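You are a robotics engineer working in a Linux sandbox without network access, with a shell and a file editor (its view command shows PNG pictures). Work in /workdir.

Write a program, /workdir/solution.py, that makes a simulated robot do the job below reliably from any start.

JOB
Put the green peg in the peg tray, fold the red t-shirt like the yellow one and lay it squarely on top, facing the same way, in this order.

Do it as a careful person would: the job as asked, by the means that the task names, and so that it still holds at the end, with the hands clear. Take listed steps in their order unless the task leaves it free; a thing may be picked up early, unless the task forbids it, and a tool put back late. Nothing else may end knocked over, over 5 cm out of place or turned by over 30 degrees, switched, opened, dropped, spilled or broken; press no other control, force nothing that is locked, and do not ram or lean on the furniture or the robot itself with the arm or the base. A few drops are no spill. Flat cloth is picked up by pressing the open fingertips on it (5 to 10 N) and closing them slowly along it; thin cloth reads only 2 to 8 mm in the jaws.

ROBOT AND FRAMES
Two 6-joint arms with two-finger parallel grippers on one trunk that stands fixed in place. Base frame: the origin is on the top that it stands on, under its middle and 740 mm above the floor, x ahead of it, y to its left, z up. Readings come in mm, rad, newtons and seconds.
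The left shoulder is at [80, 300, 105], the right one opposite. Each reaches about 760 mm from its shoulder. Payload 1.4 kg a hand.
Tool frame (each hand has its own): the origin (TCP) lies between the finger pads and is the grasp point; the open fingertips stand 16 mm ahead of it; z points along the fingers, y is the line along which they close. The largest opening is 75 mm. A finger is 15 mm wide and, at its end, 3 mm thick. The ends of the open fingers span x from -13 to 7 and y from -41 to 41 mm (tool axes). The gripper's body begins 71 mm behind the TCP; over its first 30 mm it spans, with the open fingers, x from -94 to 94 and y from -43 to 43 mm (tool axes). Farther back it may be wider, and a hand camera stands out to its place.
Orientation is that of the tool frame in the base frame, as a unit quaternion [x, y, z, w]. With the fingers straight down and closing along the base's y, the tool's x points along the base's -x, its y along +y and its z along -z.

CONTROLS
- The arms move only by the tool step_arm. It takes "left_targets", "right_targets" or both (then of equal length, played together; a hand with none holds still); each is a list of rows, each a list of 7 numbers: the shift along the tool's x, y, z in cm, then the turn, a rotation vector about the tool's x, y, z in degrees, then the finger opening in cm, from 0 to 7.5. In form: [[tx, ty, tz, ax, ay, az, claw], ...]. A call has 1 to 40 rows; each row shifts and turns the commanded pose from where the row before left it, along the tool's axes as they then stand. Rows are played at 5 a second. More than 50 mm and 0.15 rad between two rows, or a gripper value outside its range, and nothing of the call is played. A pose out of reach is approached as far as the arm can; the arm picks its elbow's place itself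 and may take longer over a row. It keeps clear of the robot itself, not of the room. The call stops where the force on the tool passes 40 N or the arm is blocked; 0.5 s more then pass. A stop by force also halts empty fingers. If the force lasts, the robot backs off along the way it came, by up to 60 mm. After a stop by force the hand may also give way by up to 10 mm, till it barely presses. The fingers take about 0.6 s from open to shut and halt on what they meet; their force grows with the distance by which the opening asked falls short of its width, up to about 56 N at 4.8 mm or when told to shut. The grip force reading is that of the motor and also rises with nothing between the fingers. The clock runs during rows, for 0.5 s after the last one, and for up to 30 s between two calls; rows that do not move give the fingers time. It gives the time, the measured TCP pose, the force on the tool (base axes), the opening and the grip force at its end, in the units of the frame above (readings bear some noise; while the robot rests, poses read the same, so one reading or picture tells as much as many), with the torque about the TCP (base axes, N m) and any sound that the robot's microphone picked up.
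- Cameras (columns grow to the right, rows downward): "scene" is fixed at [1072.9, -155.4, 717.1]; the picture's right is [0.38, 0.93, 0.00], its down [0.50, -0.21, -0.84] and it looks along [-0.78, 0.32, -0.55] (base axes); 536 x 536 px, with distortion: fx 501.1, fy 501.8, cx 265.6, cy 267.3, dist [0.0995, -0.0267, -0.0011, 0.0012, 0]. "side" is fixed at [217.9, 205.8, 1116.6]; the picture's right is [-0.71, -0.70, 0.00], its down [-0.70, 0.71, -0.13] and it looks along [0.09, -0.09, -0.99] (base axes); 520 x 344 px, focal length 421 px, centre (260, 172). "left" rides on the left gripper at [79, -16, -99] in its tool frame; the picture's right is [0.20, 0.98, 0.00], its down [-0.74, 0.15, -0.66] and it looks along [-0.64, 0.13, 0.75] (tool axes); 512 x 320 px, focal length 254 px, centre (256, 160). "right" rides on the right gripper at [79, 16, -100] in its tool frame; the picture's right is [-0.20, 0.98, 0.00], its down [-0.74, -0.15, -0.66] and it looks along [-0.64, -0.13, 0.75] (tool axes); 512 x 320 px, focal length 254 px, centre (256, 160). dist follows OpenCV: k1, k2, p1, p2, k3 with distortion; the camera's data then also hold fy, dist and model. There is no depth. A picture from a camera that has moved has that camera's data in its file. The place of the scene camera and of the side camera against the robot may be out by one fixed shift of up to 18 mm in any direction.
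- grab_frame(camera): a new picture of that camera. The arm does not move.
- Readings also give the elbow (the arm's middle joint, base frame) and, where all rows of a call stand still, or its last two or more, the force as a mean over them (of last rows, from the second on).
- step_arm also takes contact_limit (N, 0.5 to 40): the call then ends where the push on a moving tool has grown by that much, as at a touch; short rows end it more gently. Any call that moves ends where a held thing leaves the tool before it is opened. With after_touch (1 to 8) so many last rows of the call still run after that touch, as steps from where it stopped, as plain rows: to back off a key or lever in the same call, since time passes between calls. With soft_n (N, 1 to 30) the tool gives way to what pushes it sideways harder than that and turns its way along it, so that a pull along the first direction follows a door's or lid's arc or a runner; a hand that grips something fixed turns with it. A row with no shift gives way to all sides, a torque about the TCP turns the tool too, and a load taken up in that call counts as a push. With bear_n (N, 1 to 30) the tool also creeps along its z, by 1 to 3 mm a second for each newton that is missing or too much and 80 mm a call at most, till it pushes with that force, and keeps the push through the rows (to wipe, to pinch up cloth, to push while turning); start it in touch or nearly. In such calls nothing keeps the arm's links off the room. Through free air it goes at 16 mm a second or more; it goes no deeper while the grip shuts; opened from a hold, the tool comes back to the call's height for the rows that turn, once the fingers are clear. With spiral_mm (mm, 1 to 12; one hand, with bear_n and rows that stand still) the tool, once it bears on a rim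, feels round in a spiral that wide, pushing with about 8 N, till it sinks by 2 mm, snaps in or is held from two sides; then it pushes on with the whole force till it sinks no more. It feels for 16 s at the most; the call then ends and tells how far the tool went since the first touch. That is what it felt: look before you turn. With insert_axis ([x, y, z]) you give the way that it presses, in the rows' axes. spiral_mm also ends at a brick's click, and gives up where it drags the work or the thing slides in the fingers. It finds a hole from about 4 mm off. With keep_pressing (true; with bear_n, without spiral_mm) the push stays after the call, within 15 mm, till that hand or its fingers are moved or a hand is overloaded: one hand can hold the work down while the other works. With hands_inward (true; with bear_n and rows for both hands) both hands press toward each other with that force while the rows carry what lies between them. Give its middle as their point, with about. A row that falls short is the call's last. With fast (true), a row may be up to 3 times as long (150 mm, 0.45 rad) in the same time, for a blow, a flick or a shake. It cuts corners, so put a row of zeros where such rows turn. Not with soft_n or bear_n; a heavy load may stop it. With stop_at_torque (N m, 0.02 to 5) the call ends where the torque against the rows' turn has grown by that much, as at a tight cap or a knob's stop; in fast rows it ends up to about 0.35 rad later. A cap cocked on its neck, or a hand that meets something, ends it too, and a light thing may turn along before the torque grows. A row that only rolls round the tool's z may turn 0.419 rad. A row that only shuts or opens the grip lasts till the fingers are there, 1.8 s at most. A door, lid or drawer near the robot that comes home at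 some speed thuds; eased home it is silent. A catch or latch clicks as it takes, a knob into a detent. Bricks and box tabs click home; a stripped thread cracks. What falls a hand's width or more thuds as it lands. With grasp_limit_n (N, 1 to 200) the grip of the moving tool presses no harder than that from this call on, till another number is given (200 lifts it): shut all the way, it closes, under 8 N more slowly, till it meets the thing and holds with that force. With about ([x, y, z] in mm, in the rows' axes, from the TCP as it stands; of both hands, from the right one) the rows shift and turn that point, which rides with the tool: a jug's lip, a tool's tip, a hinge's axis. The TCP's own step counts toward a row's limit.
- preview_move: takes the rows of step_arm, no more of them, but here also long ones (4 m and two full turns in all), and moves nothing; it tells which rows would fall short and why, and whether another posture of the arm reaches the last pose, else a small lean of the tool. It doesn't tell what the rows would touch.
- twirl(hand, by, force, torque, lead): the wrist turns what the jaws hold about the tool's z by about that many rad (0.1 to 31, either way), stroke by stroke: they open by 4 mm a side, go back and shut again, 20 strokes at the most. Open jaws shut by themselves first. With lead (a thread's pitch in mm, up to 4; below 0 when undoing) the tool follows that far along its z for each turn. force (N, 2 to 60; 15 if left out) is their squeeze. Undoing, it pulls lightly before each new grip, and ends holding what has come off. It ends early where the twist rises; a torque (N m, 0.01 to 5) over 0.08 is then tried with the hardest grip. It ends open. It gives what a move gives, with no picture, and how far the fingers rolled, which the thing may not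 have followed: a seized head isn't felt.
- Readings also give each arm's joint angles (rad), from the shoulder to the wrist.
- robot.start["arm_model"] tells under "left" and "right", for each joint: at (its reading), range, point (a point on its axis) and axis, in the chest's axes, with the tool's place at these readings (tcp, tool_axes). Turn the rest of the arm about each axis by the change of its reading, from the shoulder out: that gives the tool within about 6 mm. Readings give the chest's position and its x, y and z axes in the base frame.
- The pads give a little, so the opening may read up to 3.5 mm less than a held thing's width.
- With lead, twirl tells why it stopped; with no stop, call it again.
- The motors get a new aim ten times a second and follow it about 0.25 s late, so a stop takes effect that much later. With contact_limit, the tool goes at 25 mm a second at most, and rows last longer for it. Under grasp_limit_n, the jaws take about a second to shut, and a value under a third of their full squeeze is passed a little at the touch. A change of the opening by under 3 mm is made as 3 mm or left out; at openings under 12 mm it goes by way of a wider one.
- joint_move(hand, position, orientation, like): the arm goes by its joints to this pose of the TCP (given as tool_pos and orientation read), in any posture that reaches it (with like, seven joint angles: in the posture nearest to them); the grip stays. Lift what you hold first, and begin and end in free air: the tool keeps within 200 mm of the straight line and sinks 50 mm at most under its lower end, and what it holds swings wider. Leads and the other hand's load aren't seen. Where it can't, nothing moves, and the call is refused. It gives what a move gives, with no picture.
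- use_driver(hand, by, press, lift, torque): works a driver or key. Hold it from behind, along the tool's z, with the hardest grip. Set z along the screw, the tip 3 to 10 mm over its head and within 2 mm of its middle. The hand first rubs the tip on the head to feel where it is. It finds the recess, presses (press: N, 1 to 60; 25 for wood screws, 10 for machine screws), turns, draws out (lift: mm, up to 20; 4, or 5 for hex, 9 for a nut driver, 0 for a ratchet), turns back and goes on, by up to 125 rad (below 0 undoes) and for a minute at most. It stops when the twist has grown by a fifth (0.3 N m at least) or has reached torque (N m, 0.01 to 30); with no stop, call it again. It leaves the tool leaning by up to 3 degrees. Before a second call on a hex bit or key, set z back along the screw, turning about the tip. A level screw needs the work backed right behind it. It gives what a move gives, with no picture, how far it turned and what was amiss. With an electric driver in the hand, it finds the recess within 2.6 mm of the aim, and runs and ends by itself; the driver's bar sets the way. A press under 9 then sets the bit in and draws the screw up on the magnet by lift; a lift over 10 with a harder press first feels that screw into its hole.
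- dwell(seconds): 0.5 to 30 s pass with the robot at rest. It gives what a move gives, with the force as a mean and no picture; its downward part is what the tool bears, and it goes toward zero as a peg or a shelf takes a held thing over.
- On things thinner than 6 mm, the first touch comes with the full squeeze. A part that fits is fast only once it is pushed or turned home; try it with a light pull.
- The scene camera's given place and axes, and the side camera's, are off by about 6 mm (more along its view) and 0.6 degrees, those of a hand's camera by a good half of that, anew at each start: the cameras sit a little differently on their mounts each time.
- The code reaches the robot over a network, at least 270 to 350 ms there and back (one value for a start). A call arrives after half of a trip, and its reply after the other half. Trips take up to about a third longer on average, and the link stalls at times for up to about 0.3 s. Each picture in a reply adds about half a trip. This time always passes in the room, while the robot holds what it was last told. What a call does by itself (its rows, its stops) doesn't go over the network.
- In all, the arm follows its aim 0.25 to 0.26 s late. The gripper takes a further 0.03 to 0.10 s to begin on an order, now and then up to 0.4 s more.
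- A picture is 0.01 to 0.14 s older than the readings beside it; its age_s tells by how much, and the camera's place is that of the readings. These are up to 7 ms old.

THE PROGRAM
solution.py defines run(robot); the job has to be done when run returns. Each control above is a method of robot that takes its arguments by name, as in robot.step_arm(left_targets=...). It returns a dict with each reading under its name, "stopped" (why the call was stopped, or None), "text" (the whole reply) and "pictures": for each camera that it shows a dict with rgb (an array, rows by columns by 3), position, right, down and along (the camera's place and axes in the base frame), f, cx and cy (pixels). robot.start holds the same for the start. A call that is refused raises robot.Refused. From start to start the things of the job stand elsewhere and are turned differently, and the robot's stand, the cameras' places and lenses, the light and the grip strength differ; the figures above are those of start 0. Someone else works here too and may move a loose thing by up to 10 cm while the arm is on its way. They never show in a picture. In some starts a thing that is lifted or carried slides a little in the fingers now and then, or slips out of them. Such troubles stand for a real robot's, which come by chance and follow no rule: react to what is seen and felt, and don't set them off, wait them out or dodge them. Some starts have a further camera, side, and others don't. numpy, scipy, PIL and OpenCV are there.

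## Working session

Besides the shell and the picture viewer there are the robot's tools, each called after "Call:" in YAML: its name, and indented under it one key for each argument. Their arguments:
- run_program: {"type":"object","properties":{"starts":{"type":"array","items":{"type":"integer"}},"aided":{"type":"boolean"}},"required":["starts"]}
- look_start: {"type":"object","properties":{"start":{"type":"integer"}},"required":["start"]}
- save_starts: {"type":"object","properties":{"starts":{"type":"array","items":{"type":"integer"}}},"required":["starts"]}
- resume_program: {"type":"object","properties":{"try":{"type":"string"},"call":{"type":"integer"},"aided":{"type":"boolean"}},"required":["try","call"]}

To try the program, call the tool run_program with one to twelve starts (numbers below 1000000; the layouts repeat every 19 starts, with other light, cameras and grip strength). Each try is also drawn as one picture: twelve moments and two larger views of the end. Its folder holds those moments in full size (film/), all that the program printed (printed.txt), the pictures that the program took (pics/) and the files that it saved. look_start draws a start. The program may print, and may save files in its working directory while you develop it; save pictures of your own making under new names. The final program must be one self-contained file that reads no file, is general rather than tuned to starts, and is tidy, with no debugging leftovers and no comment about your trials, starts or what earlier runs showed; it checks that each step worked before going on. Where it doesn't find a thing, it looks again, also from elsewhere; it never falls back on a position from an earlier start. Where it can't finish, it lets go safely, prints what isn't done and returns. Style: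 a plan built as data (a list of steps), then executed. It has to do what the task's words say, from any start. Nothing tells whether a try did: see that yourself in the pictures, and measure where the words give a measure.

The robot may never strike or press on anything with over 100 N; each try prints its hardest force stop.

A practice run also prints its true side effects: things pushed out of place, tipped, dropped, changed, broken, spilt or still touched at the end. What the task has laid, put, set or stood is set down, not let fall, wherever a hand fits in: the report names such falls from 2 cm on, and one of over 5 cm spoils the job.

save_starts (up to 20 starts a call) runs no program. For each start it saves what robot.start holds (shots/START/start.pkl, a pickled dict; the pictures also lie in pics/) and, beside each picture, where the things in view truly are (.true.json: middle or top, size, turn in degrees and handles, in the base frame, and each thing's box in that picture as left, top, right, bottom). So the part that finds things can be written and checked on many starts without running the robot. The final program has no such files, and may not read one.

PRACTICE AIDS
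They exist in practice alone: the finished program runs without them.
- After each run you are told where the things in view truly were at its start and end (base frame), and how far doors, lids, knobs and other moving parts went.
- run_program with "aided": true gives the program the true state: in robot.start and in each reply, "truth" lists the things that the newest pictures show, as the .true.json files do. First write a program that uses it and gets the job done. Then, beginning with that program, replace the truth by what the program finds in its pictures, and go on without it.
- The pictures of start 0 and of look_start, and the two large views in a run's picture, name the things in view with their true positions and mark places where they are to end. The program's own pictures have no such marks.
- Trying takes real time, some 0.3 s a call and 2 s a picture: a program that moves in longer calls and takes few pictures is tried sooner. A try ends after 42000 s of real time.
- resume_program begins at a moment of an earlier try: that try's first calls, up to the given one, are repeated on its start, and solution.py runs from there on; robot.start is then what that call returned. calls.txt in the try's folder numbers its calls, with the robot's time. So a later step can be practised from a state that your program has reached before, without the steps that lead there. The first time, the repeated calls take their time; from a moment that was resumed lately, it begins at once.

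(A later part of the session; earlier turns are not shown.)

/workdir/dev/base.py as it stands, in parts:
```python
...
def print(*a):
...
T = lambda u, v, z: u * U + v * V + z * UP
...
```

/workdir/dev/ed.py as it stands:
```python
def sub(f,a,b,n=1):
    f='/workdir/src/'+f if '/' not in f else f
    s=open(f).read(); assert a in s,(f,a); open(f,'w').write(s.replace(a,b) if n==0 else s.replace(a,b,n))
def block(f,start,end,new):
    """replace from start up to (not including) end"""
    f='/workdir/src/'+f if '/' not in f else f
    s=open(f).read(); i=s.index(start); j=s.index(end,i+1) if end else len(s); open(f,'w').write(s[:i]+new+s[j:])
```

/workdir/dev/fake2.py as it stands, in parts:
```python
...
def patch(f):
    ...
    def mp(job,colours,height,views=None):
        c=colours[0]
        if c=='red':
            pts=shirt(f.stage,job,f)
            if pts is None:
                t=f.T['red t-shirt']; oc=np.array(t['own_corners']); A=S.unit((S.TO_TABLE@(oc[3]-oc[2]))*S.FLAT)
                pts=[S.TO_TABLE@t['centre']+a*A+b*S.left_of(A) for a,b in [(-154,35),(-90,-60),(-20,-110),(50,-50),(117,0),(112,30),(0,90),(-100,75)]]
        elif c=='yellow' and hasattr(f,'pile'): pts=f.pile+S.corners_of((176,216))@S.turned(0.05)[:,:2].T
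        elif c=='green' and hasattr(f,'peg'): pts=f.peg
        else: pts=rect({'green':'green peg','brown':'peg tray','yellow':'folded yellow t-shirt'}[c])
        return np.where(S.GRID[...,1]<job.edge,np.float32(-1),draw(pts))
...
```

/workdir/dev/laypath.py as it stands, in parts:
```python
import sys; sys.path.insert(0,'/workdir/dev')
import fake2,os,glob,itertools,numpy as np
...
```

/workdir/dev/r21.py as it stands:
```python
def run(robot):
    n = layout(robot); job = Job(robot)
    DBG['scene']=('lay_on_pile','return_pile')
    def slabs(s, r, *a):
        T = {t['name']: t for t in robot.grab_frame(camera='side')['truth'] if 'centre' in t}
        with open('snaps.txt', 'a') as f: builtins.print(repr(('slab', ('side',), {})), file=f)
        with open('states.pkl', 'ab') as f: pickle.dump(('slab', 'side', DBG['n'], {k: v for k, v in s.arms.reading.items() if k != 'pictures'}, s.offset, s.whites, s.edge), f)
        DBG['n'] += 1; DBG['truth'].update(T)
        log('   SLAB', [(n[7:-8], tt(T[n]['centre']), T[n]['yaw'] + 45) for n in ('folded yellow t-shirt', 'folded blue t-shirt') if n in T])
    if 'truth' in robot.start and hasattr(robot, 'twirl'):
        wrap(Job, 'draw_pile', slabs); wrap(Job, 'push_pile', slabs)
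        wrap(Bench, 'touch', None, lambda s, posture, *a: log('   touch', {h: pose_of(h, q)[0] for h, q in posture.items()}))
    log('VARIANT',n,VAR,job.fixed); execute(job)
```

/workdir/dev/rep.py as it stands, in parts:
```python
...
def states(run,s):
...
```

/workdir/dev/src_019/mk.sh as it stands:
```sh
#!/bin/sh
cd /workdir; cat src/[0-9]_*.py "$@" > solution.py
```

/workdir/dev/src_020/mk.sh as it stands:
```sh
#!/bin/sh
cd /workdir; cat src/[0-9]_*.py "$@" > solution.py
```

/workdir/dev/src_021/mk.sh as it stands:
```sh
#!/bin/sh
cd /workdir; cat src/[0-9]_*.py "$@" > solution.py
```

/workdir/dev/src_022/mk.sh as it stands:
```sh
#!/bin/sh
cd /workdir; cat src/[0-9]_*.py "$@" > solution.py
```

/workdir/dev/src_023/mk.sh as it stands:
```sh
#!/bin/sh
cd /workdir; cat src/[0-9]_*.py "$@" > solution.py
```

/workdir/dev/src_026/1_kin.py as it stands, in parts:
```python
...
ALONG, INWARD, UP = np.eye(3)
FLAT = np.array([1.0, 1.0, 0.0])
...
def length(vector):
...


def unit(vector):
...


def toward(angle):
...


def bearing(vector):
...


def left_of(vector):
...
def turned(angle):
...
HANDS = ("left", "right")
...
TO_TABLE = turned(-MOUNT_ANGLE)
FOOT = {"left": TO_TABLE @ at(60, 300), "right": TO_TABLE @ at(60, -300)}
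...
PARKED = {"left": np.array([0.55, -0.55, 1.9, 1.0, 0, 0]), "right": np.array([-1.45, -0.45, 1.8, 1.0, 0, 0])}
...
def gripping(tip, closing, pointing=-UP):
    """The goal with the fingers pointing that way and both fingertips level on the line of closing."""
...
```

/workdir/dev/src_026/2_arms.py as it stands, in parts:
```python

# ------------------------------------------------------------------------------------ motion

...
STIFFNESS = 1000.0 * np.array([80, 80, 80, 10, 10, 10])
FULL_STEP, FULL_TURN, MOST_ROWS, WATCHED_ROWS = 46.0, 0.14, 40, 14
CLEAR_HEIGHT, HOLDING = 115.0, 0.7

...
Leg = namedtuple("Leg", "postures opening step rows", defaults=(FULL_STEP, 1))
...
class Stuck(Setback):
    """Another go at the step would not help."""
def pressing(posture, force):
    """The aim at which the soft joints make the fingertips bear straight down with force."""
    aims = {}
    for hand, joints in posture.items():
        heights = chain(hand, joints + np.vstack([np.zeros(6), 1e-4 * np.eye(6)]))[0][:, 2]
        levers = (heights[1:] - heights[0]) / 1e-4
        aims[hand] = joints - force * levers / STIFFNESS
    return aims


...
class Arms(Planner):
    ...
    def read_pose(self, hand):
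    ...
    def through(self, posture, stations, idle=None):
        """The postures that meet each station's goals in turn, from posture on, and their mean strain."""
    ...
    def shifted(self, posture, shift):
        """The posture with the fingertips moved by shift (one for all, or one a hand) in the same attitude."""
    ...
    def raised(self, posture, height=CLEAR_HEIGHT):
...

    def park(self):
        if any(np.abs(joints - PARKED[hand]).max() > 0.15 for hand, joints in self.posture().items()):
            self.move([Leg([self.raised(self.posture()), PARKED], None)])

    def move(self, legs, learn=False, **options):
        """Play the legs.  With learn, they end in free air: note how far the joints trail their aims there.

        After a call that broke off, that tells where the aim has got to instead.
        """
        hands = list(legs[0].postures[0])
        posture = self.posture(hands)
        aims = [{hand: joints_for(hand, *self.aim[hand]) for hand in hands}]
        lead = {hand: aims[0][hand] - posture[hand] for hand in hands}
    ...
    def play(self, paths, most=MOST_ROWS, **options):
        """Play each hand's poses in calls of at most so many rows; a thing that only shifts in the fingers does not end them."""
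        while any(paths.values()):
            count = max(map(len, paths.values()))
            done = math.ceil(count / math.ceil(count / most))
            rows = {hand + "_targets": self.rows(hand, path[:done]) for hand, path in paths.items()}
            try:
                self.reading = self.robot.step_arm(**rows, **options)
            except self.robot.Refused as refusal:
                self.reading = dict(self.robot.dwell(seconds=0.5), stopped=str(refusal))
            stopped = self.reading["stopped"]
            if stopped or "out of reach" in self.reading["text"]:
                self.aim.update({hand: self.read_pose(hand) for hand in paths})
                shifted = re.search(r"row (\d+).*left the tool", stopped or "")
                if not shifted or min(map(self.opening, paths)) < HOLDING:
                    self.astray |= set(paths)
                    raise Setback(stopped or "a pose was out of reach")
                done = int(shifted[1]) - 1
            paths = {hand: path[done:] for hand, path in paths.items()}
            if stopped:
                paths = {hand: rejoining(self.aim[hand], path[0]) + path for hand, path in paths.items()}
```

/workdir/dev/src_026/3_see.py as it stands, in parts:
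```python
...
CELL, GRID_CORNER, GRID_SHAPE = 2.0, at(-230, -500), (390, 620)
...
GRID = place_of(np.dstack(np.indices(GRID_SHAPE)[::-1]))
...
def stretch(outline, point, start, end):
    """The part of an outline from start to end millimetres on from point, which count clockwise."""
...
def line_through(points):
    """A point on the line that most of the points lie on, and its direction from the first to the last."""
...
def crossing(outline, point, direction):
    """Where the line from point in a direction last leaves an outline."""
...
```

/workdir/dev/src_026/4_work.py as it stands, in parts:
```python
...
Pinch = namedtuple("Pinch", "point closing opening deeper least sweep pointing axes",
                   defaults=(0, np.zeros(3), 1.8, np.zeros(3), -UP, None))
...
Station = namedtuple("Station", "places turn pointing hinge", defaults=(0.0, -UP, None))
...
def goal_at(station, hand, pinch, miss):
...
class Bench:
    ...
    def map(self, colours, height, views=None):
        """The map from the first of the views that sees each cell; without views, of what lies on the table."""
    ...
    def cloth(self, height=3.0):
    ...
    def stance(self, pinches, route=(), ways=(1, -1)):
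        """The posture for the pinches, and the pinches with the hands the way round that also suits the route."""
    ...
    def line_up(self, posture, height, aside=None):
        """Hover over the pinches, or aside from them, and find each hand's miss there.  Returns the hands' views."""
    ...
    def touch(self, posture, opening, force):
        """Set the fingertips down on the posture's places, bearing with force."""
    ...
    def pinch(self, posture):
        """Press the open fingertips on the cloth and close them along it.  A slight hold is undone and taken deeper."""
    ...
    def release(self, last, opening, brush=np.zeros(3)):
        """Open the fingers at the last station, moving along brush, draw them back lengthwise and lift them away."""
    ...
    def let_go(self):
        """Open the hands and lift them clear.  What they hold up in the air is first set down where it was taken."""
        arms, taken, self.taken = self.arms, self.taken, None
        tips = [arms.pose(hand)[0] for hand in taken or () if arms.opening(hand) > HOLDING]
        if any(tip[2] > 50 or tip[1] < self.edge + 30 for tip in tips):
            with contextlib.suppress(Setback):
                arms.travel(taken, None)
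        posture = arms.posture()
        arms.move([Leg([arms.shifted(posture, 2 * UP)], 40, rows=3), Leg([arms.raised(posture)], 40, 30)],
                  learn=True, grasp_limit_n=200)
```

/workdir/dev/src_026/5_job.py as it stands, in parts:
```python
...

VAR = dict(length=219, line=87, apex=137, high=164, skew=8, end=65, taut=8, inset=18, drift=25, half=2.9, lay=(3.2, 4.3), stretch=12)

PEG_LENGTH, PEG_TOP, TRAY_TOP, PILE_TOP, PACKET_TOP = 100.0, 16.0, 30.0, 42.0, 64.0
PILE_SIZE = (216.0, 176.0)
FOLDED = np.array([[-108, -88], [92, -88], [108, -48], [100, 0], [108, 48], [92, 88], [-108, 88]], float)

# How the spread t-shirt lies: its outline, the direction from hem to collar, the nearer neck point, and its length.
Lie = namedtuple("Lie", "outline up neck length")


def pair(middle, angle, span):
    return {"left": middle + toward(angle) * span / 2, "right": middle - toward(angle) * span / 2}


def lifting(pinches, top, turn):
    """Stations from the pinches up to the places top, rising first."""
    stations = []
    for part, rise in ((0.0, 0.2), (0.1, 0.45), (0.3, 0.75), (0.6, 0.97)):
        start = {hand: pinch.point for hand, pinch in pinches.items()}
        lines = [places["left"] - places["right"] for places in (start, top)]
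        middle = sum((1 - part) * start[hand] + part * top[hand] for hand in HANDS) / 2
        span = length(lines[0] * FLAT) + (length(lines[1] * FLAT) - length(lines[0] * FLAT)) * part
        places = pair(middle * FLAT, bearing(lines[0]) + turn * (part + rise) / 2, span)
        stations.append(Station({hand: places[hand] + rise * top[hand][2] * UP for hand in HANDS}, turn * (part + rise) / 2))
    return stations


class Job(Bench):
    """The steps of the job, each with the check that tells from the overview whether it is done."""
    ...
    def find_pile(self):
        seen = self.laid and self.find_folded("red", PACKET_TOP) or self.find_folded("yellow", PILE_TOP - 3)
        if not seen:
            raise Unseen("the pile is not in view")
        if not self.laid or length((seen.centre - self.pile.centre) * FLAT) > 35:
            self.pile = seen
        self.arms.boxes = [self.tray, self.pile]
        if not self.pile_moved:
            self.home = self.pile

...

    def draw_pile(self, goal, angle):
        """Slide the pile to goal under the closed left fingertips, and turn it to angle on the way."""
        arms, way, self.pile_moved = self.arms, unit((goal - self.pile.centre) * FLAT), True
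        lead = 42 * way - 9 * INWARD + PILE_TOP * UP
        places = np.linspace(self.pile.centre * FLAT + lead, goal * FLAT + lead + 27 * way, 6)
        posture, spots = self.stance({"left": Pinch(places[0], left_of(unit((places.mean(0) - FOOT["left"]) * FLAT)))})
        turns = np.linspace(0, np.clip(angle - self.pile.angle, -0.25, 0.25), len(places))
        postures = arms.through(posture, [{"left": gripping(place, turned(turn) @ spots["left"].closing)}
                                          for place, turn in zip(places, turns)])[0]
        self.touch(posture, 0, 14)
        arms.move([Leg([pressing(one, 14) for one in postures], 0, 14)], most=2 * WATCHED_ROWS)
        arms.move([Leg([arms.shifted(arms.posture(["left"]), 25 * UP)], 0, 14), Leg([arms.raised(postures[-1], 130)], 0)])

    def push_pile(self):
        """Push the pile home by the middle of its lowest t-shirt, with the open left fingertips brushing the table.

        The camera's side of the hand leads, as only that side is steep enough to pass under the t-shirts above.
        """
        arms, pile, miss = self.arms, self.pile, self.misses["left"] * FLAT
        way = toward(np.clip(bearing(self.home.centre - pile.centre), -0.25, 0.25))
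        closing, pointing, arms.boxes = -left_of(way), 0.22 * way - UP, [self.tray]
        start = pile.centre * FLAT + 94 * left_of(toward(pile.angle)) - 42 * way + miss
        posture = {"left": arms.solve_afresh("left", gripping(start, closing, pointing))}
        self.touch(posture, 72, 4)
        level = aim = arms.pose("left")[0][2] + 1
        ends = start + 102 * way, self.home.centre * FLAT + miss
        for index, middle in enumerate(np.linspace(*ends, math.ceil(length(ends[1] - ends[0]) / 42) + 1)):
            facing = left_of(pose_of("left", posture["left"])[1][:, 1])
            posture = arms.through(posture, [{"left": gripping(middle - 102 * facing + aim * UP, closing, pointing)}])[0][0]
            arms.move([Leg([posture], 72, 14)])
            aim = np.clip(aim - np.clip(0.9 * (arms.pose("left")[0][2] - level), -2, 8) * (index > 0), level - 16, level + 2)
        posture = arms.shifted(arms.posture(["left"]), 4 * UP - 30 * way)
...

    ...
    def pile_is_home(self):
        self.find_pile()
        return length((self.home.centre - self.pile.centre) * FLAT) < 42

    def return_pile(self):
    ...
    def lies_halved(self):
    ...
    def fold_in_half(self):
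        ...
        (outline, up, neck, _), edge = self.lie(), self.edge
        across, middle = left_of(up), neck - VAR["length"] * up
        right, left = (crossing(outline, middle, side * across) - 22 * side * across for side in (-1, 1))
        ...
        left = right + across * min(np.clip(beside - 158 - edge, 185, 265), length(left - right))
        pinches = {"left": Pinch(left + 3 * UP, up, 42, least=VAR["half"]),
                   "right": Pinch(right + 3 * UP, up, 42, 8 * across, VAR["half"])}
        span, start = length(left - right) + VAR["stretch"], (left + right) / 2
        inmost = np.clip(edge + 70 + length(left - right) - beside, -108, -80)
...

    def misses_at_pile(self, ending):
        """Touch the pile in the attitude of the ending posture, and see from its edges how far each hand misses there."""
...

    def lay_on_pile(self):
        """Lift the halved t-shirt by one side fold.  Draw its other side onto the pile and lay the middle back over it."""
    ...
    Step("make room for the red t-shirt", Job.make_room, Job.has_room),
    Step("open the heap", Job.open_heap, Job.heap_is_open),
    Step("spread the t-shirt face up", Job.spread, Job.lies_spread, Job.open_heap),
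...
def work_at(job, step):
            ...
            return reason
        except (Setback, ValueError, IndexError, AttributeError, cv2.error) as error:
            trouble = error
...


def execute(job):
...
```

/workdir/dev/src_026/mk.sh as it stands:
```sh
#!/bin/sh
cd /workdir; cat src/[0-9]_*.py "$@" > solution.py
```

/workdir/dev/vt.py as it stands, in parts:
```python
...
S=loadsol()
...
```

```bash
cd /workdir; cp -r src dev/src_031 2>/dev/null; cat > dev/e32.py <<'EOF'
import sys; sys.path.insert(0,'/workdir/dev')
from ed import *
# --- arms
sub('2_arms.py','CLEAR_HEIGHT, HOLDING = 115.0, 0.7','CLEAR_HEIGHT, DEEPEST_AIM, HOLDING = 115.0, 60.0, 0.7')
sub('2_arms.py','bear straight down with force."""','bear straight down with force, or less at a long reach."""')
sub('2_arms.py','aims[hand] = joints - force * levers / STIFFNESS','give = levers / STIFFNESS\n        aims[hand] = joints - give * min(force, DEEPEST_AIM / (give @ levers))')
block('2_arms.py','    def park(self):','    def move(self','''    def at_work(self):
        """The posture of the arms that are not parked."""
        return {hand: joints for hand, joints in self.posture().items() if np.abs(joints - PARKED[hand]).max() > 0.15}

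    def park(self):
        if self.at_work():
            self.move([Leg([self.raised(self.posture()), PARKED], None)])

''')
sub('2_arms.py','''                self.aim.update({hand: self.read_pose(hand) for hand in paths})
''','''                halted = set(HANDS if stopped else paths)
                self.aim.update({hand: self.read_pose(hand) for hand in halted})
''')
sub('2_arms.py','self.astray |= set(paths)','self.astray |= halted')
# --- work
sub('4_work.py','''        posture = arms.posture()
        arms.move([Leg([arms.shifted(posture, 2 * UP)], 40, rows=3), Leg([arms.raised(posture)], 40, 30)],
                  learn=True, grasp_limit_n=200)''','''        posture = arms.at_work()
        if posture:
            arms.move([Leg([arms.shifted(posture, 2 * UP)], 40, rows=3), Leg([arms.raised(posture)], 40, 30)],
                      learn=True, grasp_limit_n=200)''')
# --- job
block('5_job.py','VAR = dict','PEG_LENGTH,','')
sub('5_job.py','PILE_SIZE = (216.0, 176.0)\n','PILE_SIZE, HALF_LENGTH, SIDE_FOLD, SIDE_SPAN = (216.0, 176.0), 219.0, 87.0, 133.0\n')
sub('5_job.py','''Lie = namedtuple("Lie", "outline up neck length")
''','''Lie = namedtuple("Lie", "outline up neck length")

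# How the halved t-shirt lies: a point on its fold, the directions toward the collar and toward its nearer side, and
# the middle of the collar.
Half = namedtuple("Half", "fold up side neck")
''')
sub('5_job.py','''def lifting(pinches''','''def stages(start, end):
    return np.linspace(start, end, math.ceil(length(end - start) / 42) + 1)


def lifting(pinches''')
block('5_job.py','    def draw_pile','    def push_pile','''    def draw_pile(self, goal, angle):
        """Slide the pile to goal under the closed left fingertips, and turn it to angle on the way.

        It goes in short stages, as its t-shirts grip each other anew at each pause.
        """
        arms, way, self.pile_moved = self.arms, unit((goal - self.pile.centre) * FLAT), True
        lead = 42 * way - 9 * INWARD + PILE_TOP * UP
        places = stages(self.pile.centre * FLAT + lead, goal * FLAT + lead + 27 * way)
        posture, spots = self.stance({"left": Pinch(places[0], left_of(unit((places.mean(0) - FOOT["left"]) * FLAT)))})
        turns = np.linspace(0, np.clip(angle - self.pile.angle, -0.25, 0.25), len(places))
        postures = arms.through(posture, [{"left": gripping(place, turned(turn) @ spots["left"].closing)}
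                                          for place, turn in zip(places, turns)])[0]
        self.touch(posture, 0, 14)
        arms.move([Leg([pressing(one, 14)], 0, 14, rows) for one in postures[1:] for rows in (1, 3)], most=2 * WATCHED_ROWS)
        arms.move([Leg([arms.shifted(arms.posture(["left"]), 25 * UP)], 0, 14), Leg([arms.raised(postures[-1], 130)], 0)])

''')
sub('5_job.py','''        ends = start + 102 * way, self.home.centre * FLAT + miss
        for index, middle in enumerate(np.linspace(*ends, math.ceil(length(ends[1] - ends[0]) / 42) + 1)):''','''        for index, middle in enumerate(stages(start + 102 * way, self.home.centre * FLAT + miss)):''')
sub('5_job.py','''        return length((self.home.centre - self.pile.centre) * FLAT) < 42
''','''        if length((self.home.centre - self.pile.centre) * FLAT) > 42:
            return False
        lowest = np.abs((GRID[self.map(["blue"], PILE_TOP / 2) > 0] - self.pile.centre) @ turned(self.pile.angle))
        if ((lowest[:, 0] < 100) & (lowest[:, 1] > 130) & (lowest[:, 1] < 450)).sum() * CELL ** 2 > 3000:
            raise Stuck("its lowest t-shirt sticks out")
        return True
''')
sub('5_job.py','neck - VAR["length"] * up','neck - HALF_LENGTH * up')
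sub('5_job.py','least=VAR["half"]','least=2.9'); sub('5_job.py','8 * across, VAR["half"]','8 * across, 2.9'); sub('5_job.py','VAR["stretch"]','12')
block('5_job.py','    def lay_on_pile','# ------------------------------------------------------------------------------','''    def half(self):
        outline = self.cloth(8)
        fold, side = line_through(stretch(outline, crossing(outline, self.middle, -ALONG), -100, 60))
        up = -left_of(side)
        expected = self.middle + (HALF_LENGTH - (self.middle - fold) @ up) * up + 8 * UP
        neck, clarity = self.views[0].collar(expected, up, 36)
        return Half(fold, up, side, neck if clarity > 0.2 else expected)

    def side_pinches(self, half):
        """The two pinches on the line along which the nearer side is folded."""
        fold, up, side, neck = half
        foot = fold + side * ((neck - fold) @ side - SIDE_FOLD) + 22 * up
        foot += side * np.clip(self.edge + 30 - min(foot[1], foot[1] + SIDE_SPAN * up[1]), 0, 14)
        return {"right": Pinch(foot + 4 * UP, side, 50, 8 * up, 3.2, pointing=0.45 * up - UP),
                "left": Pinch(foot + SIDE_SPAN * up + 4 * UP, -side, 50, -15 * up, 4.3, pointing=-0.3 * up - UP)}

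    def way_to_pile(self, half, start):
        """The stations that lift the t-shirt from start, draw its far side onto the pile, and lay its middle back."""
        fold, up, side, neck = half
        heading, taut = self.pile.angle - 0.04, SIDE_SPAN + 8
        collar, across, turn = toward(heading), left_of(toward(heading)), heading - bearing(up)
        centre = self.pile.centre * FLAT + PILE_TOP * UP + collar * (20 + (taut - (neck - fold) @ up + 2) / 2)

        def station(beyond, height, lead=0.0):
            places = pair(centre + beyond * across + height * UP + 25 * lead * collar, heading, taut)
            places["right"] += 8 * lead * (across + UP)
            return Station(places, turn, hinge=up)

        far = np.clip(self.pile.centre[0] - 500, -95, -65)
        inward = [station(*one) for one in ((far, 330), (far / 2, 290), (25, 225, 0.5), (85, 212, 1), (124, 186, 1), (137, 164, 1))]
        outward = [station(*one) for one in ((86, 159, 1), (22, 103, 0.7), (4, 54, 0.3), (-42, 42), (-65, 24))]
        top = sum(inward[0].places.values()) / 2
        lift = [Station(pair((1 - part) * start + part * top * FLAT + back * side + rise * top[2] * UP,
                             bearing(up) + swing * turn, SIDE_SPAN + 4), swing * turn, hinge=up)
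                for part, back, rise, swing in ((0, 5, 0.15, 0), (0, 25, 0.4, 0), (0.1, 60, 0.7, 0.05), (0.4, 50, 0.95, 0.35),
                                                (0.7, 25, 1, 0.7))]
        return lift, inward, outward, across

    def lay_on_pile(self):
        """Lift the halved t-shirt by one side fold, and lay it on the pile with both its sides underneath."""
        if self.laid or not self.lies_halved():
            raise Stuck("the t-shirt lies neither halved on the table nor squarely on the pile")
        half = self.half()
        posture, self.pinches = self.stance(self.side_pinches(half), ways=(1,))
        lift, inward, outward, across = self.way_to_pile(half, sum(pinch.point for pinch in self.pinches.values()) / 2 * FLAT)
        goals = [{hand: goal_at(one, hand, pinch, 0) for hand, pinch in self.pinches.items()} for one in lift + inward + outward]
        there = self.misses_at_pile(self.arms.through(posture, goals)[0][-1])

        view = self.line_up(posture, 6, {"left": 50 * half.side + 18 * half.up + 22 * UP})["left"]
        seen, clarity = view.collar(half.neck + self.misses["left"], half.up, 30)
        if clarity > 0.25:
            off = half.side * ((seen - half.neck - self.misses["left"]) @ half.side)
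            self.misses = {"left": self.misses["left"] + off, "right": self.misses["right"] + off / 2}
        self.pinch(posture)
        self.lead([Leg(lift[:3], 0, 40)])
        self.misses = there
        self.lead([Leg(lift[3:] + inward[:1], 0, 40)])
        self.lead([Leg(inward[1:], 0, 30)])
        self.lead([Leg(outward, 0, 28)])
        self.laid = True
        self.release(outward[-1], 32, -26 * across)


''')
sub('5_job.py','self.arms.boxes = [self.tray, self.pile]','self.arms.boxes = [box for box in (self.tray, self.pile) if box]')
sub('5_job.py','closing, pointing, arms.boxes = -left_of(way), 0.22 * way - UP, [self.tray]','closing, pointing, arms.boxes = -left_of(way), 0.22 * way - UP, arms.boxes[:-1]')
sub('5_job.py','Job.open_heap, Job.heap_is_open),','Job.open_heap, Job.heap_is_open, Job.make_room),')
sub('5_job.py','IndexError, AttributeError, cv2.error','IndexError, cv2.error')
open('/workdir/src/run.py','w').write('''

def run(robot):
    execute(Job(robot))
''')
EOF
python3 dev/e32.py; sed -i 's/n,VAR,job.fixed/n,job.fixed/' dev/r21.py; grep -n VAR src/*.py; ls runs/026_start271; ls runs/026_start271/film; ls runs | tail -3; head -c 1500 runs/026_start271/calls.txt
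```

```text
calls.txt
film
film.png
log.txt
pics
printed.txt
snaps.txt
solution.py
states.pkl
00_0s.png
01_14s.png
02_36s.png
03_59s.png
04_80s.png
05_97s.png
06_110s.png
07_132s.png
08_158s.png
09_194s.png
10_226s.png
11_243s.png
031_start256
031_start271
031_start95
1 5.7 s step_arm
2 6.0 s grab_frame
3 6.5 s grab_frame
4 13.4 s step_arm
5 14.0 s grab_frame
6 14.5 s grab_frame
7 15.0 s grab_frame
8 21.1 s step_arm
9 21.5 s grab_frame
10 23.6 s step_arm
11 24.9 s step_arm
12 25.3 s grab_frame
13 29.4 s step_arm
14 34.0 s step_arm
15 34.3 s grab_frame
16 36.1 s step_arm
17 37.5 s step_arm
18 38.8 s step_arm
19 41.5 s step_arm
20 44.0 s step_arm
21 44.3 s grab_frame
22 51.8 s step_arm
23 52.1 s grab_frame
24 52.6 s grab_frame
25 54.2 s step_arm
26 55.5 s step_arm
27 58.6 s step_arm
28 62.4 s step_arm
29 66.1 s step_arm
30 68.3 s step_arm
31 74.2 s step_arm
32 74.5 s grab_frame
33 80.0 s step_arm
34 80.3 s grab_frame
35 80.8 s grab_frame
36 82.3 s step_arm
37 85.6 s step_arm
38 89.0 s step_arm
39 92.1 s step_arm
40 95.1 s step_arm
41 97.4 s step_arm
42 103.6 s step_arm
43 103.9 s grab_frame
44 110.1 s step_arm
45 110.5 s grab_frame
46 111.0 s grab_frame
47 112.6 s step_arm
48 113.8 s step_arm
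49 116.8 s step_arm
50 119.3 s step_arm
51 120.6 s step_arm
52 121.9 s step_arm
53 125.1 s step_arm
54 128.5 s step_arm
55 132.1 s step_arm
56 134.2 s step_arm
57 139.3 s step_arm
58 139.7 s grab_frame
59 144.5 s step_arm
60 148.0 s step_arm
61 151.8 s step_arm
62 153.7 s step_arm
63 154.1 s grab_frame
64 158.1 s step_arm
65 158.5 s grab_frame
66 165.4 s step_arm
67 169.6 s step_arm
68 169.9 s grab_frame
69 170.5 s grab_frame
70 176.6 s step_arm
71 183.5 s step_arm
72 183.9 s grab_frame
73 184.5 s grab_frame
74 186.9 s step_arm
75 188.2 s step_arm
76 19
```

```bash
cd /workdir; python3 - <<'EOF'
import sys; sys.path.insert(0,'/workdir/dev')
from ed import *
sub('5_job.py','collar * (20 + (taut - (neck - fold) @ up + 2) / 2)','collar * (21 + (taut - (neck - fold) @ up) / 2)')
EOF
src/mk.sh src/dbg.py dev/r21.py; cat > dev/blue.py <<'EOF'
import sys; sys.path.insert(0,'/workdir/dev')
from rep import *
for run in sys.argv[1:]:
  for d in sorted(glob.glob(f'/workdir/runs/{run}_start*')):
    s=d.split('start')[1]; st=[x for x in states(run,s) if x['tag']!='slab']; out=[]
    for cam in ('side','scene'):
        xs=[x for x in st if x['cam']==cam and x['edge'] is not None]
        if not xs: continue
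        x=xs[-1]; v=view(x); T=x['truth']; y=T['folded yellow t-shirt']; c=S.TO_TABLE@y['centre']; a=math.radians(y['yaw']+45)
        f=v.map(['blue'],21)*(S.GRID[...,1]>x['edge']); l=np.abs((S.GRID[f>0]-c)@S.turned(a))
        out.append((cam,x['tag'],int(((l[:,0]<100)&(l[:,1]>130)&(l[:,1]<450)).sum()*4)))
    print(run,s,out,(S.TO_TABLE@(np.array(T['folded blue t-shirt']['centre'])-y['centre'])).round()[:2])
EOF
python3 dev/blue.py 026 024 022
```

```text
026 247 [('side', 'return_pile', 0), ('scene', 'return_pile', 0)] [-2. -1.]
026 248 [('side', 'return_pile', 0), ('scene', 'return_pile', 0)] [-2. -1.]
026 250 [('side', 'return_pile', 0), ('scene', 'return_pile', 0)] [-7. -0.]
026 251 [('side', 'return_pile', 0), ('scene', 'return_pile', 0)] [-5.  1.]
026 252 [('side', 'return_pile', 0), ('scene', 'return_pile', 0)] [-3. -0.]
026 253 [('side', 'return_pile', 0), ('scene', 'return_pile', 0)] [-7. -0.]
026 254 [('side', 'return_pile', 0), ('scene', 'return_pile', 0)] [-7. -0.]
026 255 [('side', 'return_pile', 0), ('scene', 'return_pile', 0)] [-6. -1.]
026 256 [('side', 'return_pile', 0), ('scene', 'return_pile', 0)] [-7. -0.]
026 258 [('side', 'return_pile', 0), ('scene', 'return_pile', 0)] [-6. -1.]
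026 263 [('side', 'return_pile', 0), ('scene', 'return_pile', 0)] [-4.  1.]
026 271 [('side', 'return_pile', 0), ('scene', 'return_pile', 0)] [68. -1.]
024 100 [('side', 'return_pile', 0), ('scene', 'return_pile', 0)] [-1. -1.]
024 103 [('side', 'return_pile', 0), ('scene', 'return_pile', 0)] [-5. -1.]
024 119 [('side', 'return_pile', 0), ('scene', 'return_pile', 0)] [-4. -1.]
024 125 [('side', 'return_pile', 4468), ('scene', 'return_pile', 0)] [179.  22.]
024 127 [('side', 'return_pile', 0), ('scene', 'return_pile', 0)] [-2. -1.]
024 136 [('side', 'return_pile', 0), ('scene', 'return_pile', 0)] [-6. -0.]
024 138 [('side', 'return_pile', 0), ('scene', 'return_pile', 0)] [-3. -1.]
024 174 [('side', 'return_pile', 0), ('scene', 'return_pile', 0)] [-8. -1.]
024 176 [('side', 'return_pile', 0), ('scene', 'return_pile', 0)] [-3. -1.]
024 195 [('side', 'return_pile', 0), ('scene', 'return_pile', 0)] [-3. -1.]
024 214 [('side', 'return_pile', 0), ('scene', 'return_pile', 0)] [-2. -2.]
024 233 [('side', 'return_pile', 0), ('scene', 'return_pile', 0)] [-3. -1.]
022 131 [('side', 'lay_on_pile', 0), ('scene', 'lay_on_pile', 0)] [ 0. -3.]
022 134 [('side', 'return_pile', 0), ('scene', 'return_pile', 0)] [-1. -1.]
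022 136 [('side', 'return_pile', 0), ('scene', 'return_pile', 0)] [-7. -0.]
022 137 [('side', 'return_pile', 0), ('scene', 'return_pile', 0)] [-1.  2.]
022 138 [('side', 'return_pile', 0), ('scene', 'return_pile', 0)] [-8.  1.]
022 139 [('side', 'return_pile', 0), ('scene', 'return_pile', 0)] [-8. -2.]
022 140 [('side', 'return_pile', 0), ('scene', 'return_pile', 0)] [-9.  1.]
022 141 [('side', 'return_pile', 0), ('scene', 'return_pile', 0)] [-6. -1.]
022 142 [('side', 'return_pile', 0), ('scene', 'return_pile', 0)] [-4.  2.]
022 144 [('side', 'return_pile', 0), ('scene', 'return_pile', 0)] [-6. -1.]
022 146 [('side', 'return_pile', 0), ('scene', 'return_pile', 0)] [-3. -1.]
022 157 [('side', 'return_pile', 0), ('scene', 'return_pile', 0)] [-2. -1.]
```

```bash
cd /workdir; time python3 dev/fake2.py $(seq 0 18) | grep "WARN\|SETB\|SHORT\|Not done\|Error\|start"
```

```text
Traceback (most recent call last):
  File "/workdir/dev/fake2.py", line 88, in <module>
    S=loadsol(); t=time.time(); f=Fake(n); patch(f); S.run(f); print('start',n,'cpu',round(time.time()-t,1),'clock',round(f.r['clock'],1))
                                                     ~~~~~^^^
  File "/workdir/solution.py", line 1415, in run
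    log('VARIANT',n,job.fixed); execute(job)
                                ~~~~~~~^^^^^
  File "/workdir/solution.py", line 1309, in execute
    trouble = "an earlier step failed" if step.needs in undone else work_at(job, step)
                                                                    ~~~~~~~^^^^^^^^^^^
  File "/workdir/solution.py", line 1295, in work_at
    if step.done(job):
       ~~~~~~~~~^^^^^
  File "/workdir/solution.py", line 1380, in inner
    try: r = f(job)
             ~^^^^^
  File "/workdir/solution.py", line 1078, in pile_is_home
    lowest = np.abs((GRID[self.map(["blue"], PILE_TOP / 2) > 0] - self.pile.centre) @ turned(self.pile.angle))
                          ~~~~~~~~^^^^^^^^^^^^^^^^^^^^^^^^
  File "/workdir/dev/fake2.py", line 69, in mp
    else: pts=rect({'green':'green peg','brown':'peg tray','yellow':'folded yellow t-shirt'}[c])
                   ~~~~~~~~~~~~~~~~~~~~~~~~~~~~~~~~~~~~~~~~~~~~~~~~~~~~~~~~~~~~~~~~~~~~~~~~~^^^
KeyError: 'blue'

real	0m5.354s
user	0m5.506s
sys	0m0.088s
```

```bash
cd /workdir; python3 - <<'EOF'
import sys; sys.path.insert(0,'/workdir/dev')
from ed import *
sub('/workdir/dev/fake2.py',"elif c=='yellow' and hasattr","elif c=='blue': pts=[(0,0),(1,0),(1,1)]\n        elif c=='yellow' and hasattr")
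EOF
time python3 dev/fake2.py $(seq 0 18) | grep "WARN\|SETB\|SHORT\|Not done\|Error\|^start"
```

```text
start 0 cpu 5.1 clock 212.5
start 1 cpu 5.2 clock 208.8
start 2 cpu 5.3 clock 222.7
start 3 cpu 5.1 clock 220.7
start 4 cpu 4.8 clock 214.6
start 5 cpu 4.8 clock 207.4
start 6 cpu 5.1 clock 225.9
start 7 cpu 4.8 clock 220.0
start 8 cpu 4.9 clock 222.6
start 9 cpu 5.0 clock 219.2
start 10 cpu 5.1 clock 230.2
start 11 cpu 5.0 clock 224.9
start 12 cpu 4.8 clock 209.9
start 13 cpu 4.8 clock 208.5
start 14 cpu 5.0 clock 214.7
start 15 cpu 4.6 clock 211.5
start 16 cpu 4.7 clock 214.3
start 17 cpu 4.8 clock 225.8
WARN open_heap OWN right [  19.3 -273.7  118.9]
start 18 cpu 4.6 clock 205.3
real	1m34.088s
user	1m34.875s
sys	0m0.589s
```

```bash
cd /workdir; src/mk.sh src/run.py; python3 -c "import solution"; python3 -m pyflakes solution.py 2>/dev/null; awk 'length>135' solution.py | wc -l; wc solution.py; cp -r src dev/src_032
```

```text
1
 1316  8857 71290 solution.py
```

Call:
run_program:
  starts: [400,401,402,403,404,405,406,407,408,409,410,411]

```text
start 400: the program ran to its end; ended at 267 s after 101 calls; force stops 0; side effects: none; picture: runs/032_start400/film.png
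truly, at the start (base frame, mm): green peg middle [206.0, -194.0, 8.0], turned 13.0 degrees; peg tray top [354.0, 400.0, 5.0], turned 45.0 degrees; red t-shirt middle [334.0, 126.0, 26.0], its own corners (two of the hem, then the upper outer ends) [[331.0, 145.0, 1.0], [298.0, 87.0, 1.0], [278.0, 50.0, 5.0], [365.0, 220.0, 1.0]], the middle of its top edge [235.0, 68.0, 1.0], 24% lying open; peg tray middle [354.0, 400.0, 15.0], turned 45.0 degrees; blue peg middle [342.0, 420.0, 13.0], turned 48.0 degrees; folded yellow t-shirt middle [573.0, 264.0, 31.0], turned 41.0 degrees; folded blue t-shirt middle [575.0, 263.0, 10.0], turned 38.0 degrees
truly, at the end (base frame, mm): green peg middle [373.0, 378.0, 14.0], turned 44.0 degrees; peg tray top [355.0, 400.0, 5.0], turned 44.0 degrees; red t-shirt middle [567.0, 268.0, 54.0], its own corners (two of the hem, then the upper outer ends) [[471.0, 316.0, 43.0], [535.0, 335.0, 44.0], [533.0, 254.0, 52.0], [548.0, 329.0, 42.0]], the middle of its top edge [487.0, 345.0, 36.0], 29% lying open; blue peg middle [354.0, 408.0, 13.0], turned 48.0 degrees; peg tray middle [355.0, 400.0, 15.0], turned 44.0 degrees
Done.

start 401: the program ran to its end; ended at 252 s after 96 calls; force stops 0; side effects: none; picture: runs/032_start401/film.png
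truly, at the start (base frame, mm): green peg middle [263.0, -172.0, 8.0], turned -179.0 degrees; peg tray top [401.0, 439.0, 5.0], turned 61.0 degrees; red t-shirt middle [369.0, 138.0, 26.0], its own corners (two of the hem, then the upper outer ends) [[369.0, 157.0, 1.0], [328.0, 104.0, 1.0], [302.0, 70.0, 5.0], [414.0, 226.0, 1.0]], the middle of its top edge [262.0, 95.0, 1.0], 24% lying open; peg tray middle [401.0, 439.0, 15.0], turned 61.0 degrees; blue peg middle [384.0, 454.0, 13.0], turned 64.0 degrees; folded yellow t-shirt middle [663.0, 351.0, 31.0], turned 50.0 degrees; folded blue t-shirt middle [658.0, 347.0, 10.0], turned 47.0 degrees
truly, at the end (base frame, mm): green peg middle [412.0, 432.0, 13.0], turned 62.0 degrees; peg tray top [401.0, 439.0, 5.0], turned 61.0 degrees; red t-shirt middle [665.0, 354.0, 53.0], its own corners (two of the hem, then the upper outer ends) [[584.0, 404.0, 43.0], [604.0, 436.0, 43.0], [638.0, 362.0, 59.0], [669.0, 394.0, 43.0]], the middle of its top edge [579.0, 427.0, 57.0], 28% lying open; blue peg middle [384.0, 454.0, 13.0], turned 64.0 degrees; peg tray middle [401.0, 439.0, 15.0], turned 61.0 degrees
Done.

start 402: the program ran to its end; ended at 246 s after 97 calls; force stops 0; side effects: none; picture: runs/032_start402/film.png
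truly, at the start (base frame, mm): green peg middle [315.0, -24.0, 8.0], turned 12.0 degrees; peg tray top [390.0, 568.0, 5.0], turned 9.0 degrees; red t-shirt middle [294.0, 173.0, 26.0], its own corners (two of the hem, then the upper outer ends) [[281.0, 187.0, 1.0], [284.0, 121.0, 1.0], [287.0, 78.0, 5.0], [270.0, 269.0, 1.0]], the middle of its top edge [241.0, 71.0, 1.0], 24% lying open; peg tray middle [390.0, 568.0, 15.0], turned 9.0 degrees; folded yellow t-shirt middle [660.0, 421.0, 31.0], turned 41.0 degrees; folded blue t-shirt middle [661.0, 420.0, 10.0], turned 39.0 degrees; blue peg middle [391.0, 590.0, 13.0], turned 12.0 degrees
truly, at the end (base frame, mm): green peg middle [399.0, 546.0, 13.0], turned 7.0 degrees; peg tray top [390.0, 566.0, 5.0], turned 8.0 degrees; red t-shirt middle [636.0, 426.0, 53.0], its own corners (two of the hem, then the upper outer ends) [[558.0, 462.0, 43.0], [557.0, 490.0, 44.0], [597.0, 384.0, 51.0], [622.0, 463.0, 43.0]], the middle of its top edge [547.0, 495.0, 52.0], 27% lying open; blue peg middle [392.0, 587.0, 13.0], turned 10.0 degrees; peg tray middle [390.0, 566.0, 15.0], turned 8.0 degrees
Done.

start 403: the program ran to its end; ended at 248 s after 93 calls; force stops 0; side effects: none; picture: runs/032_start403/film.png
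truly, at the start (base frame, mm): green peg middle [235.0, -58.0, 8.0], turned 9.0 degrees; peg tray top [349.0, 503.0, 5.0], turned 50.0 degrees; red t-shirt middle [322.0, 81.0, 26.0], its own corners (two of the hem, then the upper outer ends) [[316.0, 99.0, 1.0], [296.0, 35.0, 1.0], [283.0, -5.0, 5.0], [333.0, 179.0, 1.0]], the middle of its top edge [237.0, 4.0, 1.0], 24% lying open; peg tray middle [349.0, 503.0, 15.0], turned 50.0 degrees; folded yellow t-shirt middle [615.0, 364.0, 31.0], turned 46.0 degrees; folded blue t-shirt middle [614.0, 361.0, 10.0], turned 43.0 degrees; blue peg middle [336.0, 521.0, 13.0], turned 53.0 degrees
truly, at the end (base frame, mm): green peg middle [364.0, 495.0, 13.0], turned 45.0 degrees; peg tray top [349.0, 503.0, 5.0], turned 50.0 degrees; red t-shirt middle [614.0, 356.0, 52.0], its own corners (two of the hem, then the upper outer ends) [[571.0, 431.0, 45.0], [592.0, 489.0, 38.0], [589.0, 335.0, 51.0], [621.0, 406.0, 43.0]], the middle of its top edge [536.0, 430.0, 49.0], 28% lying open; blue peg middle [336.0, 521.0, 13.0], turned 53.0 degrees; peg tray middle [349.0, 503.0, 15.0], turned 50.0 degrees
Done.

start 404: the program ran to its end; ended at 232 s after 90 calls; force stops 0; side effects: none; picture: runs/032_start404/film.png
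truly, at the start (base frame, mm): green peg middle [181.0, -95.0, 8.0], turned 174.0 degrees; peg tray top [321.0, 423.0, 5.0], turned 76.0 degrees; red t-shirt middle [230.0, 71.0, 26.0], its own corners (two of the hem, then the upper outer ends) [[219.0, 87.0, 1.0], [213.0, 20.0, 1.0], [210.0, -22.0, 5.0], [219.0, 169.0, 1.0]], the middle of its top edge [163.0, -23.0, 1.0], 24% lying open; folded yellow t-shirt middle [541.0, 309.0, 31.0], turned 52.0 degrees; folded blue t-shirt middle [536.0, 304.0, 10.0], turned 50.0 degrees; peg tray middle [321.0, 423.0, 15.0], turned 76.0 degrees; blue peg middle [301.0, 433.0, 13.0], turned 79.0 degrees
truly, at the end (base frame, mm): green peg middle [336.0, 424.0, 13.0], turned -103.0 degrees; peg tray top [321.0, 423.0, 5.0], turned 76.0 degrees; red t-shirt middle [536.0, 295.0, 54.0], its own corners (two of the hem, then the upper outer ends) [[445.0, 344.0, 43.0], [477.0, 377.0, 46.0], [469.0, 291.0, 52.0], [548.0, 321.0, 43.0]], the middle of its top edge [466.0, 378.0, 59.0], 27% lying open; blue peg middle [301.0, 433.0, 13.0], turned 79.0 degrees; peg tray middle [321.0, 423.0, 15.0], turned 76.0 degrees
Done.

start 405: the program ran to its end; ended at 259 s after 97 calls; force stops 0; side effects: none; picture: runs/032_start405/film.png
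truly, at the start (base frame, mm): green peg middle [191.0, -144.0, 8.0], turned 41.0 degrees; peg tray top [422.0, 605.0, 5.0], turned 17.0 degrees; red t-shirt middle [394.0, 234.0, 26.0], its own corners (two of the hem, then the upper outer ends) [[389.0, 253.0, 1.0], [361.0, 192.0, 1.0], [344.0, 153.0, 5.0], [416.0, 331.0, 1.0]], the middle of its top edge [300.0, 168.0, 1.0], 24% lying open; folded yellow t-shirt middle [658.0, 424.0, 31.0], turned 53.0 degrees; folded blue t-shirt middle [652.0, 419.0, 10.0], turned 50.0 degrees; peg tray middle [422.0, 605.0, 15.0], turned 17.0 degrees; blue peg middle [420.0, 627.0, 13.0], turned 20.0 degrees
truly, at the end (base frame, mm): green peg middle [430.0, 586.0, 13.0], turned -166.0 degrees; peg tray top [422.0, 605.0, 5.0], turned 17.0 degrees; red t-shirt middle [653.0, 415.0, 55.0], its own corners (two of the hem, then the upper outer ends) [[587.0, 454.0, 43.0], [575.0, 488.0, 43.0], [602.0, 390.0, 52.0], [642.0, 442.0, 43.0]], the middle of its top edge [557.0, 476.0, 47.0], 28% lying open; blue peg middle [420.0, 627.0, 13.0], turned 20.0 degrees; peg tray middle [422.0, 605.0, 15.0], turned 17.0 degrees
Done.

start 406: the program ran to its end; ended at 250 s after 94 calls; force stops 0; side effects: none; picture: runs/032_start406/film.png
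truly, at the start (base frame, mm): green peg middle [225.0, 153.0, 8.0], turned -87.0 degrees; peg tray top [386.0, 538.0, 5.0], turned 30.0 degrees; red t-shirt middle [406.0, 141.0, 26.0], its own corners (two of the hem, then the upper outer ends) [[400.0, 159.0, 1.0], [377.0, 96.0, 1.0], [363.0, 56.0, 5.0], [420.0, 239.0, 1.0]], the middle of its top edge [317.0, 67.0, 1.0], 24% lying open; peg tray middle [386.0, 538.0, 15.0], turned 30.0 degrees; blue peg middle [379.0, 560.0, 13.0], turned 33.0 degrees; folded yellow t-shirt middle [691.0, 381.0, 31.0], turned 52.0 degrees; folded blue t-shirt middle [685.0, 376.0, 10.0], turned 50.0 degrees
truly, at the end (base frame, mm): green peg middle [391.0, 528.0, 13.0], turned 29.0 degrees; peg tray top [386.0, 538.0, 5.0], turned 30.0 degrees; red t-shirt middle [690.0, 378.0, 53.0], its own corners (two of the hem, then the upper outer ends) [[599.0, 430.0, 43.0], [635.0, 446.0, 43.0], [669.0, 354.0, 51.0], [667.0, 433.0, 45.0]], the middle of its top edge [614.0, 452.0, 59.0], 28% lying open; blue peg middle [379.0, 560.0, 13.0], turned 33.0 degrees; peg tray middle [386.0, 538.0, 15.0], turned 30.0 degrees
Done.

start 407: the program ran to its end; ended at 252 s after 95 calls; force stops 0; side effects: none; picture: runs/032_start407/film.png
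truly, at the start (base frame, mm): green peg middle [117.0, 15.0, 8.0], turned 165.0 degrees; peg tray top [410.0, 508.0, 5.0], turned 29.0 degrees; red t-shirt middle [405.0, 144.0, 26.0], its own corners (two of the hem, then the upper outer ends) [[401.0, 162.0, 1.0], [372.0, 102.0, 1.0], [355.0, 63.0, 5.0], [429.0, 240.0, 1.0]], the middle of its top edge [310.0, 79.0, 1.0], 24% lying open; peg tray middle [410.0, 508.0, 15.0], turned 29.0 degrees; blue peg middle [404.0, 530.0, 13.0], turned 32.0 degrees; folded yellow t-shirt middle [672.0, 448.0, 31.0], turned 46.0 degrees; folded blue t-shirt middle [671.0, 445.0, 10.0], turned 43.0 degrees
truly, at the end (base frame, mm): green peg middle [419.0, 494.0, 13.0], turned -152.0 degrees; peg tray top [410.0, 508.0, 5.0], turned 29.0 degrees; red t-shirt middle [663.0, 438.0, 53.0], its own corners (two of the hem, then the upper outer ends) [[609.0, 456.0, 45.0], [613.0, 529.0, 49.0], [601.0, 432.0, 52.0], [666.0, 476.0, 43.0]], the middle of its top edge [563.0, 508.0, 43.0], 30% lying open; blue peg middle [404.0, 530.0, 13.0], turned 32.0 degrees; peg tray middle [410.0, 508.0, 15.0], turned 29.0 degrees
Done.

start 408: the program ran to its end; ended at 256 s after 94 calls; force stops 0; side effects: none; picture: runs/032_start408/film.png
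truly, at the start (base frame, mm): green peg middle [317.0, -69.0, 8.0], turned -4.0 degrees; peg tray top [485.0, 485.0, 5.0], turned 32.0 degrees; red t-shirt middle [353.0, 203.0, 26.0], its own corners (two of the hem, then the upper outer ends) [[342.0, 218.0, 1.0], [336.0, 152.0, 1.0], [334.0, 110.0, 5.0], [341.0, 301.0, 1.0]], the middle of its top edge [287.0, 109.0, 1.0], 24% lying open; peg tray middle [485.0, 485.0, 15.0], turned 32.0 degrees; blue peg middle [477.0, 506.0, 13.0], turned 35.0 degrees; folded yellow t-shirt middle [676.0, 366.0, 31.0], turned 45.0 degrees; folded blue t-shirt middle [675.0, 363.0, 10.0], turned 43.0 degrees
truly, at the end (base frame, mm): green peg middle [492.0, 479.0, 13.0], turned 32.0 degrees; peg tray top [485.0, 485.0, 5.0], turned 32.0 degrees; red t-shirt middle [680.0, 346.0, 53.0], its own corners (two of the hem, then the upper outer ends) [[598.0, 387.0, 43.0], [606.0, 418.0, 43.0], [635.0, 313.0, 56.0], [684.0, 354.0, 48.0]], the middle of its top edge [591.0, 416.0, 50.0], 28% lying open; blue peg middle [477.0, 506.0, 13.0], turned 35.0 degrees; peg tray middle [485.0, 485.0, 15.0], turned 32.0 degrees
Done.

start 409: the program ran to its end; ended at 243 s after 91 calls; force stops 0; side effects: none; picture: runs/032_start409/film.png
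truly, at the start (base frame, mm): green peg middle [196.0, -209.0, 8.0], turned 64.0 degrees; peg tray top [485.0, 513.0, 5.0], turned 62.0 degrees; red t-shirt middle [347.0, 131.0, 26.0], its own corners (two of the hem, then the upper outer ends) [[336.0, 147.0, 1.0], [332.0, 80.0, 1.0], [330.0, 38.0, 5.0], [334.0, 229.0, 1.0]], the middle of its top edge [283.0, 36.0, 1.0], 24% lying open; folded yellow t-shirt middle [562.0, 252.0, 31.0], turned 49.0 degrees; folded blue t-shirt middle [558.0, 249.0, 10.0], turned 47.0 degrees; peg tray middle [485.0, 513.0, 15.0], turned 62.0 degrees; blue peg middle [468.0, 528.0, 13.0], turned 65.0 degrees
truly, at the end (base frame, mm): green peg middle [502.0, 517.0, 13.0], turned -116.0 degrees; peg tray top [485.0, 513.0, 5.0], turned 62.0 degrees; red t-shirt middle [571.0, 243.0, 55.0], its own corners (two of the hem, then the upper outer ends) [[518.0, 308.0, 43.0], [547.0, 327.0, 52.0], [551.0, 240.0, 51.0], [589.0, 317.0, 50.0]], the middle of its top edge [480.0, 319.0, 44.0], 27% lying open; blue peg middle [468.0, 528.0, 13.0], turned 65.0 degrees; peg tray middle [485.0, 513.0, 15.0], turned 62.0 degrees
Done.

start 410: the program ran to its end; ended at 257 s after 97 calls; force stops 0; side effects: none; picture: runs/032_start410/film.png
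truly, at the start (base frame, mm): green peg middle [171.0, 18.0, 8.0], turned -142.0 degrees; peg tray top [388.0, 495.0, 5.0], turned 28.0 degrees; red t-shirt middle [348.0, 209.0, 26.0], its own corners (two of the hem, then the upper outer ends) [[343.0, 227.0, 1.0], [314.0, 167.0, 1.0], [296.0, 129.0, 5.0], [373.0, 304.0, 1.0]], the middle of its top edge [252.0, 145.0, 1.0], 24% lying open; peg tray middle [388.0, 495.0, 15.0], turned 28.0 degrees; blue peg middle [382.0, 516.0, 13.0], turned 31.0 degrees; folded yellow t-shirt middle [666.0, 438.0, 31.0], turned 51.0 degrees; folded blue t-shirt middle [661.0, 433.0, 10.0], turned 49.0 degrees
truly, at the end (base frame, mm): green peg middle [394.0, 477.0, 13.0], turned 28.0 degrees; peg tray top [388.0, 494.0, 5.0], turned 28.0 degrees; red t-shirt middle [649.0, 431.0, 53.0], its own corners (two of the hem, then the upper outer ends) [[553.0, 452.0, 43.0], [567.0, 480.0, 45.0], [586.0, 400.0, 52.0], [653.0, 469.0, 43.0]], the middle of its top edge [553.0, 492.0, 55.0], 28% lying open; blue peg middle [382.0, 516.0, 13.0], turned 31.0 degrees; peg tray middle [388.0, 494.0, 15.0], turned 28.0 degrees
Done.

start 411: the program ran to its end; ended at 238 s after 93 calls; force stops 0; side effects: none; picture: runs/032_start411/film.png
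truly, at the start (base frame, mm): green peg middle [165.0, 81.0, 8.0], turned -24.0 degrees; peg tray top [386.0, 547.0, 5.0], turned 71.0 degrees; red t-shirt middle [341.0, 133.0, 26.0], its own corners (two of the hem, then the upper outer ends) [[329.0, 149.0, 1.0], [327.0, 82.0, 1.0], [326.0, 40.0, 5.0], [324.0, 231.0, 1.0]], the middle of its top edge [279.0, 36.0, 1.0], 24% lying open; folded yellow t-shirt middle [608.0, 310.0, 31.0], turned 43.0 degrees; folded blue t-shirt middle [608.0, 308.0, 10.0], turned 41.0 degrees; peg tray middle [386.0, 547.0, 15.0], turned 71.0 degrees; blue peg middle [367.0, 559.0, 13.0], turned 74.0 degrees
truly, at the end (base frame, mm): green peg middle [397.0, 552.0, 13.0], turned 72.0 degrees; peg tray top [386.0, 547.0, 5.0], turned 71.0 degrees; red t-shirt middle [610.0, 320.0, 53.0], its own corners (two of the hem, then the upper outer ends) [[551.0, 373.0, 43.0], [564.0, 385.0, 47.0], [586.0, 317.0, 56.0], [617.0, 373.0, 44.0]], the middle of its top edge [513.0, 385.0, 45.0], 28% lying open; blue peg middle [367.0, 559.0, 13.0], turned 74.0 degrees; peg tray middle [386.0, 547.0, 15.0], turned 71.0 degrees
Done.
```

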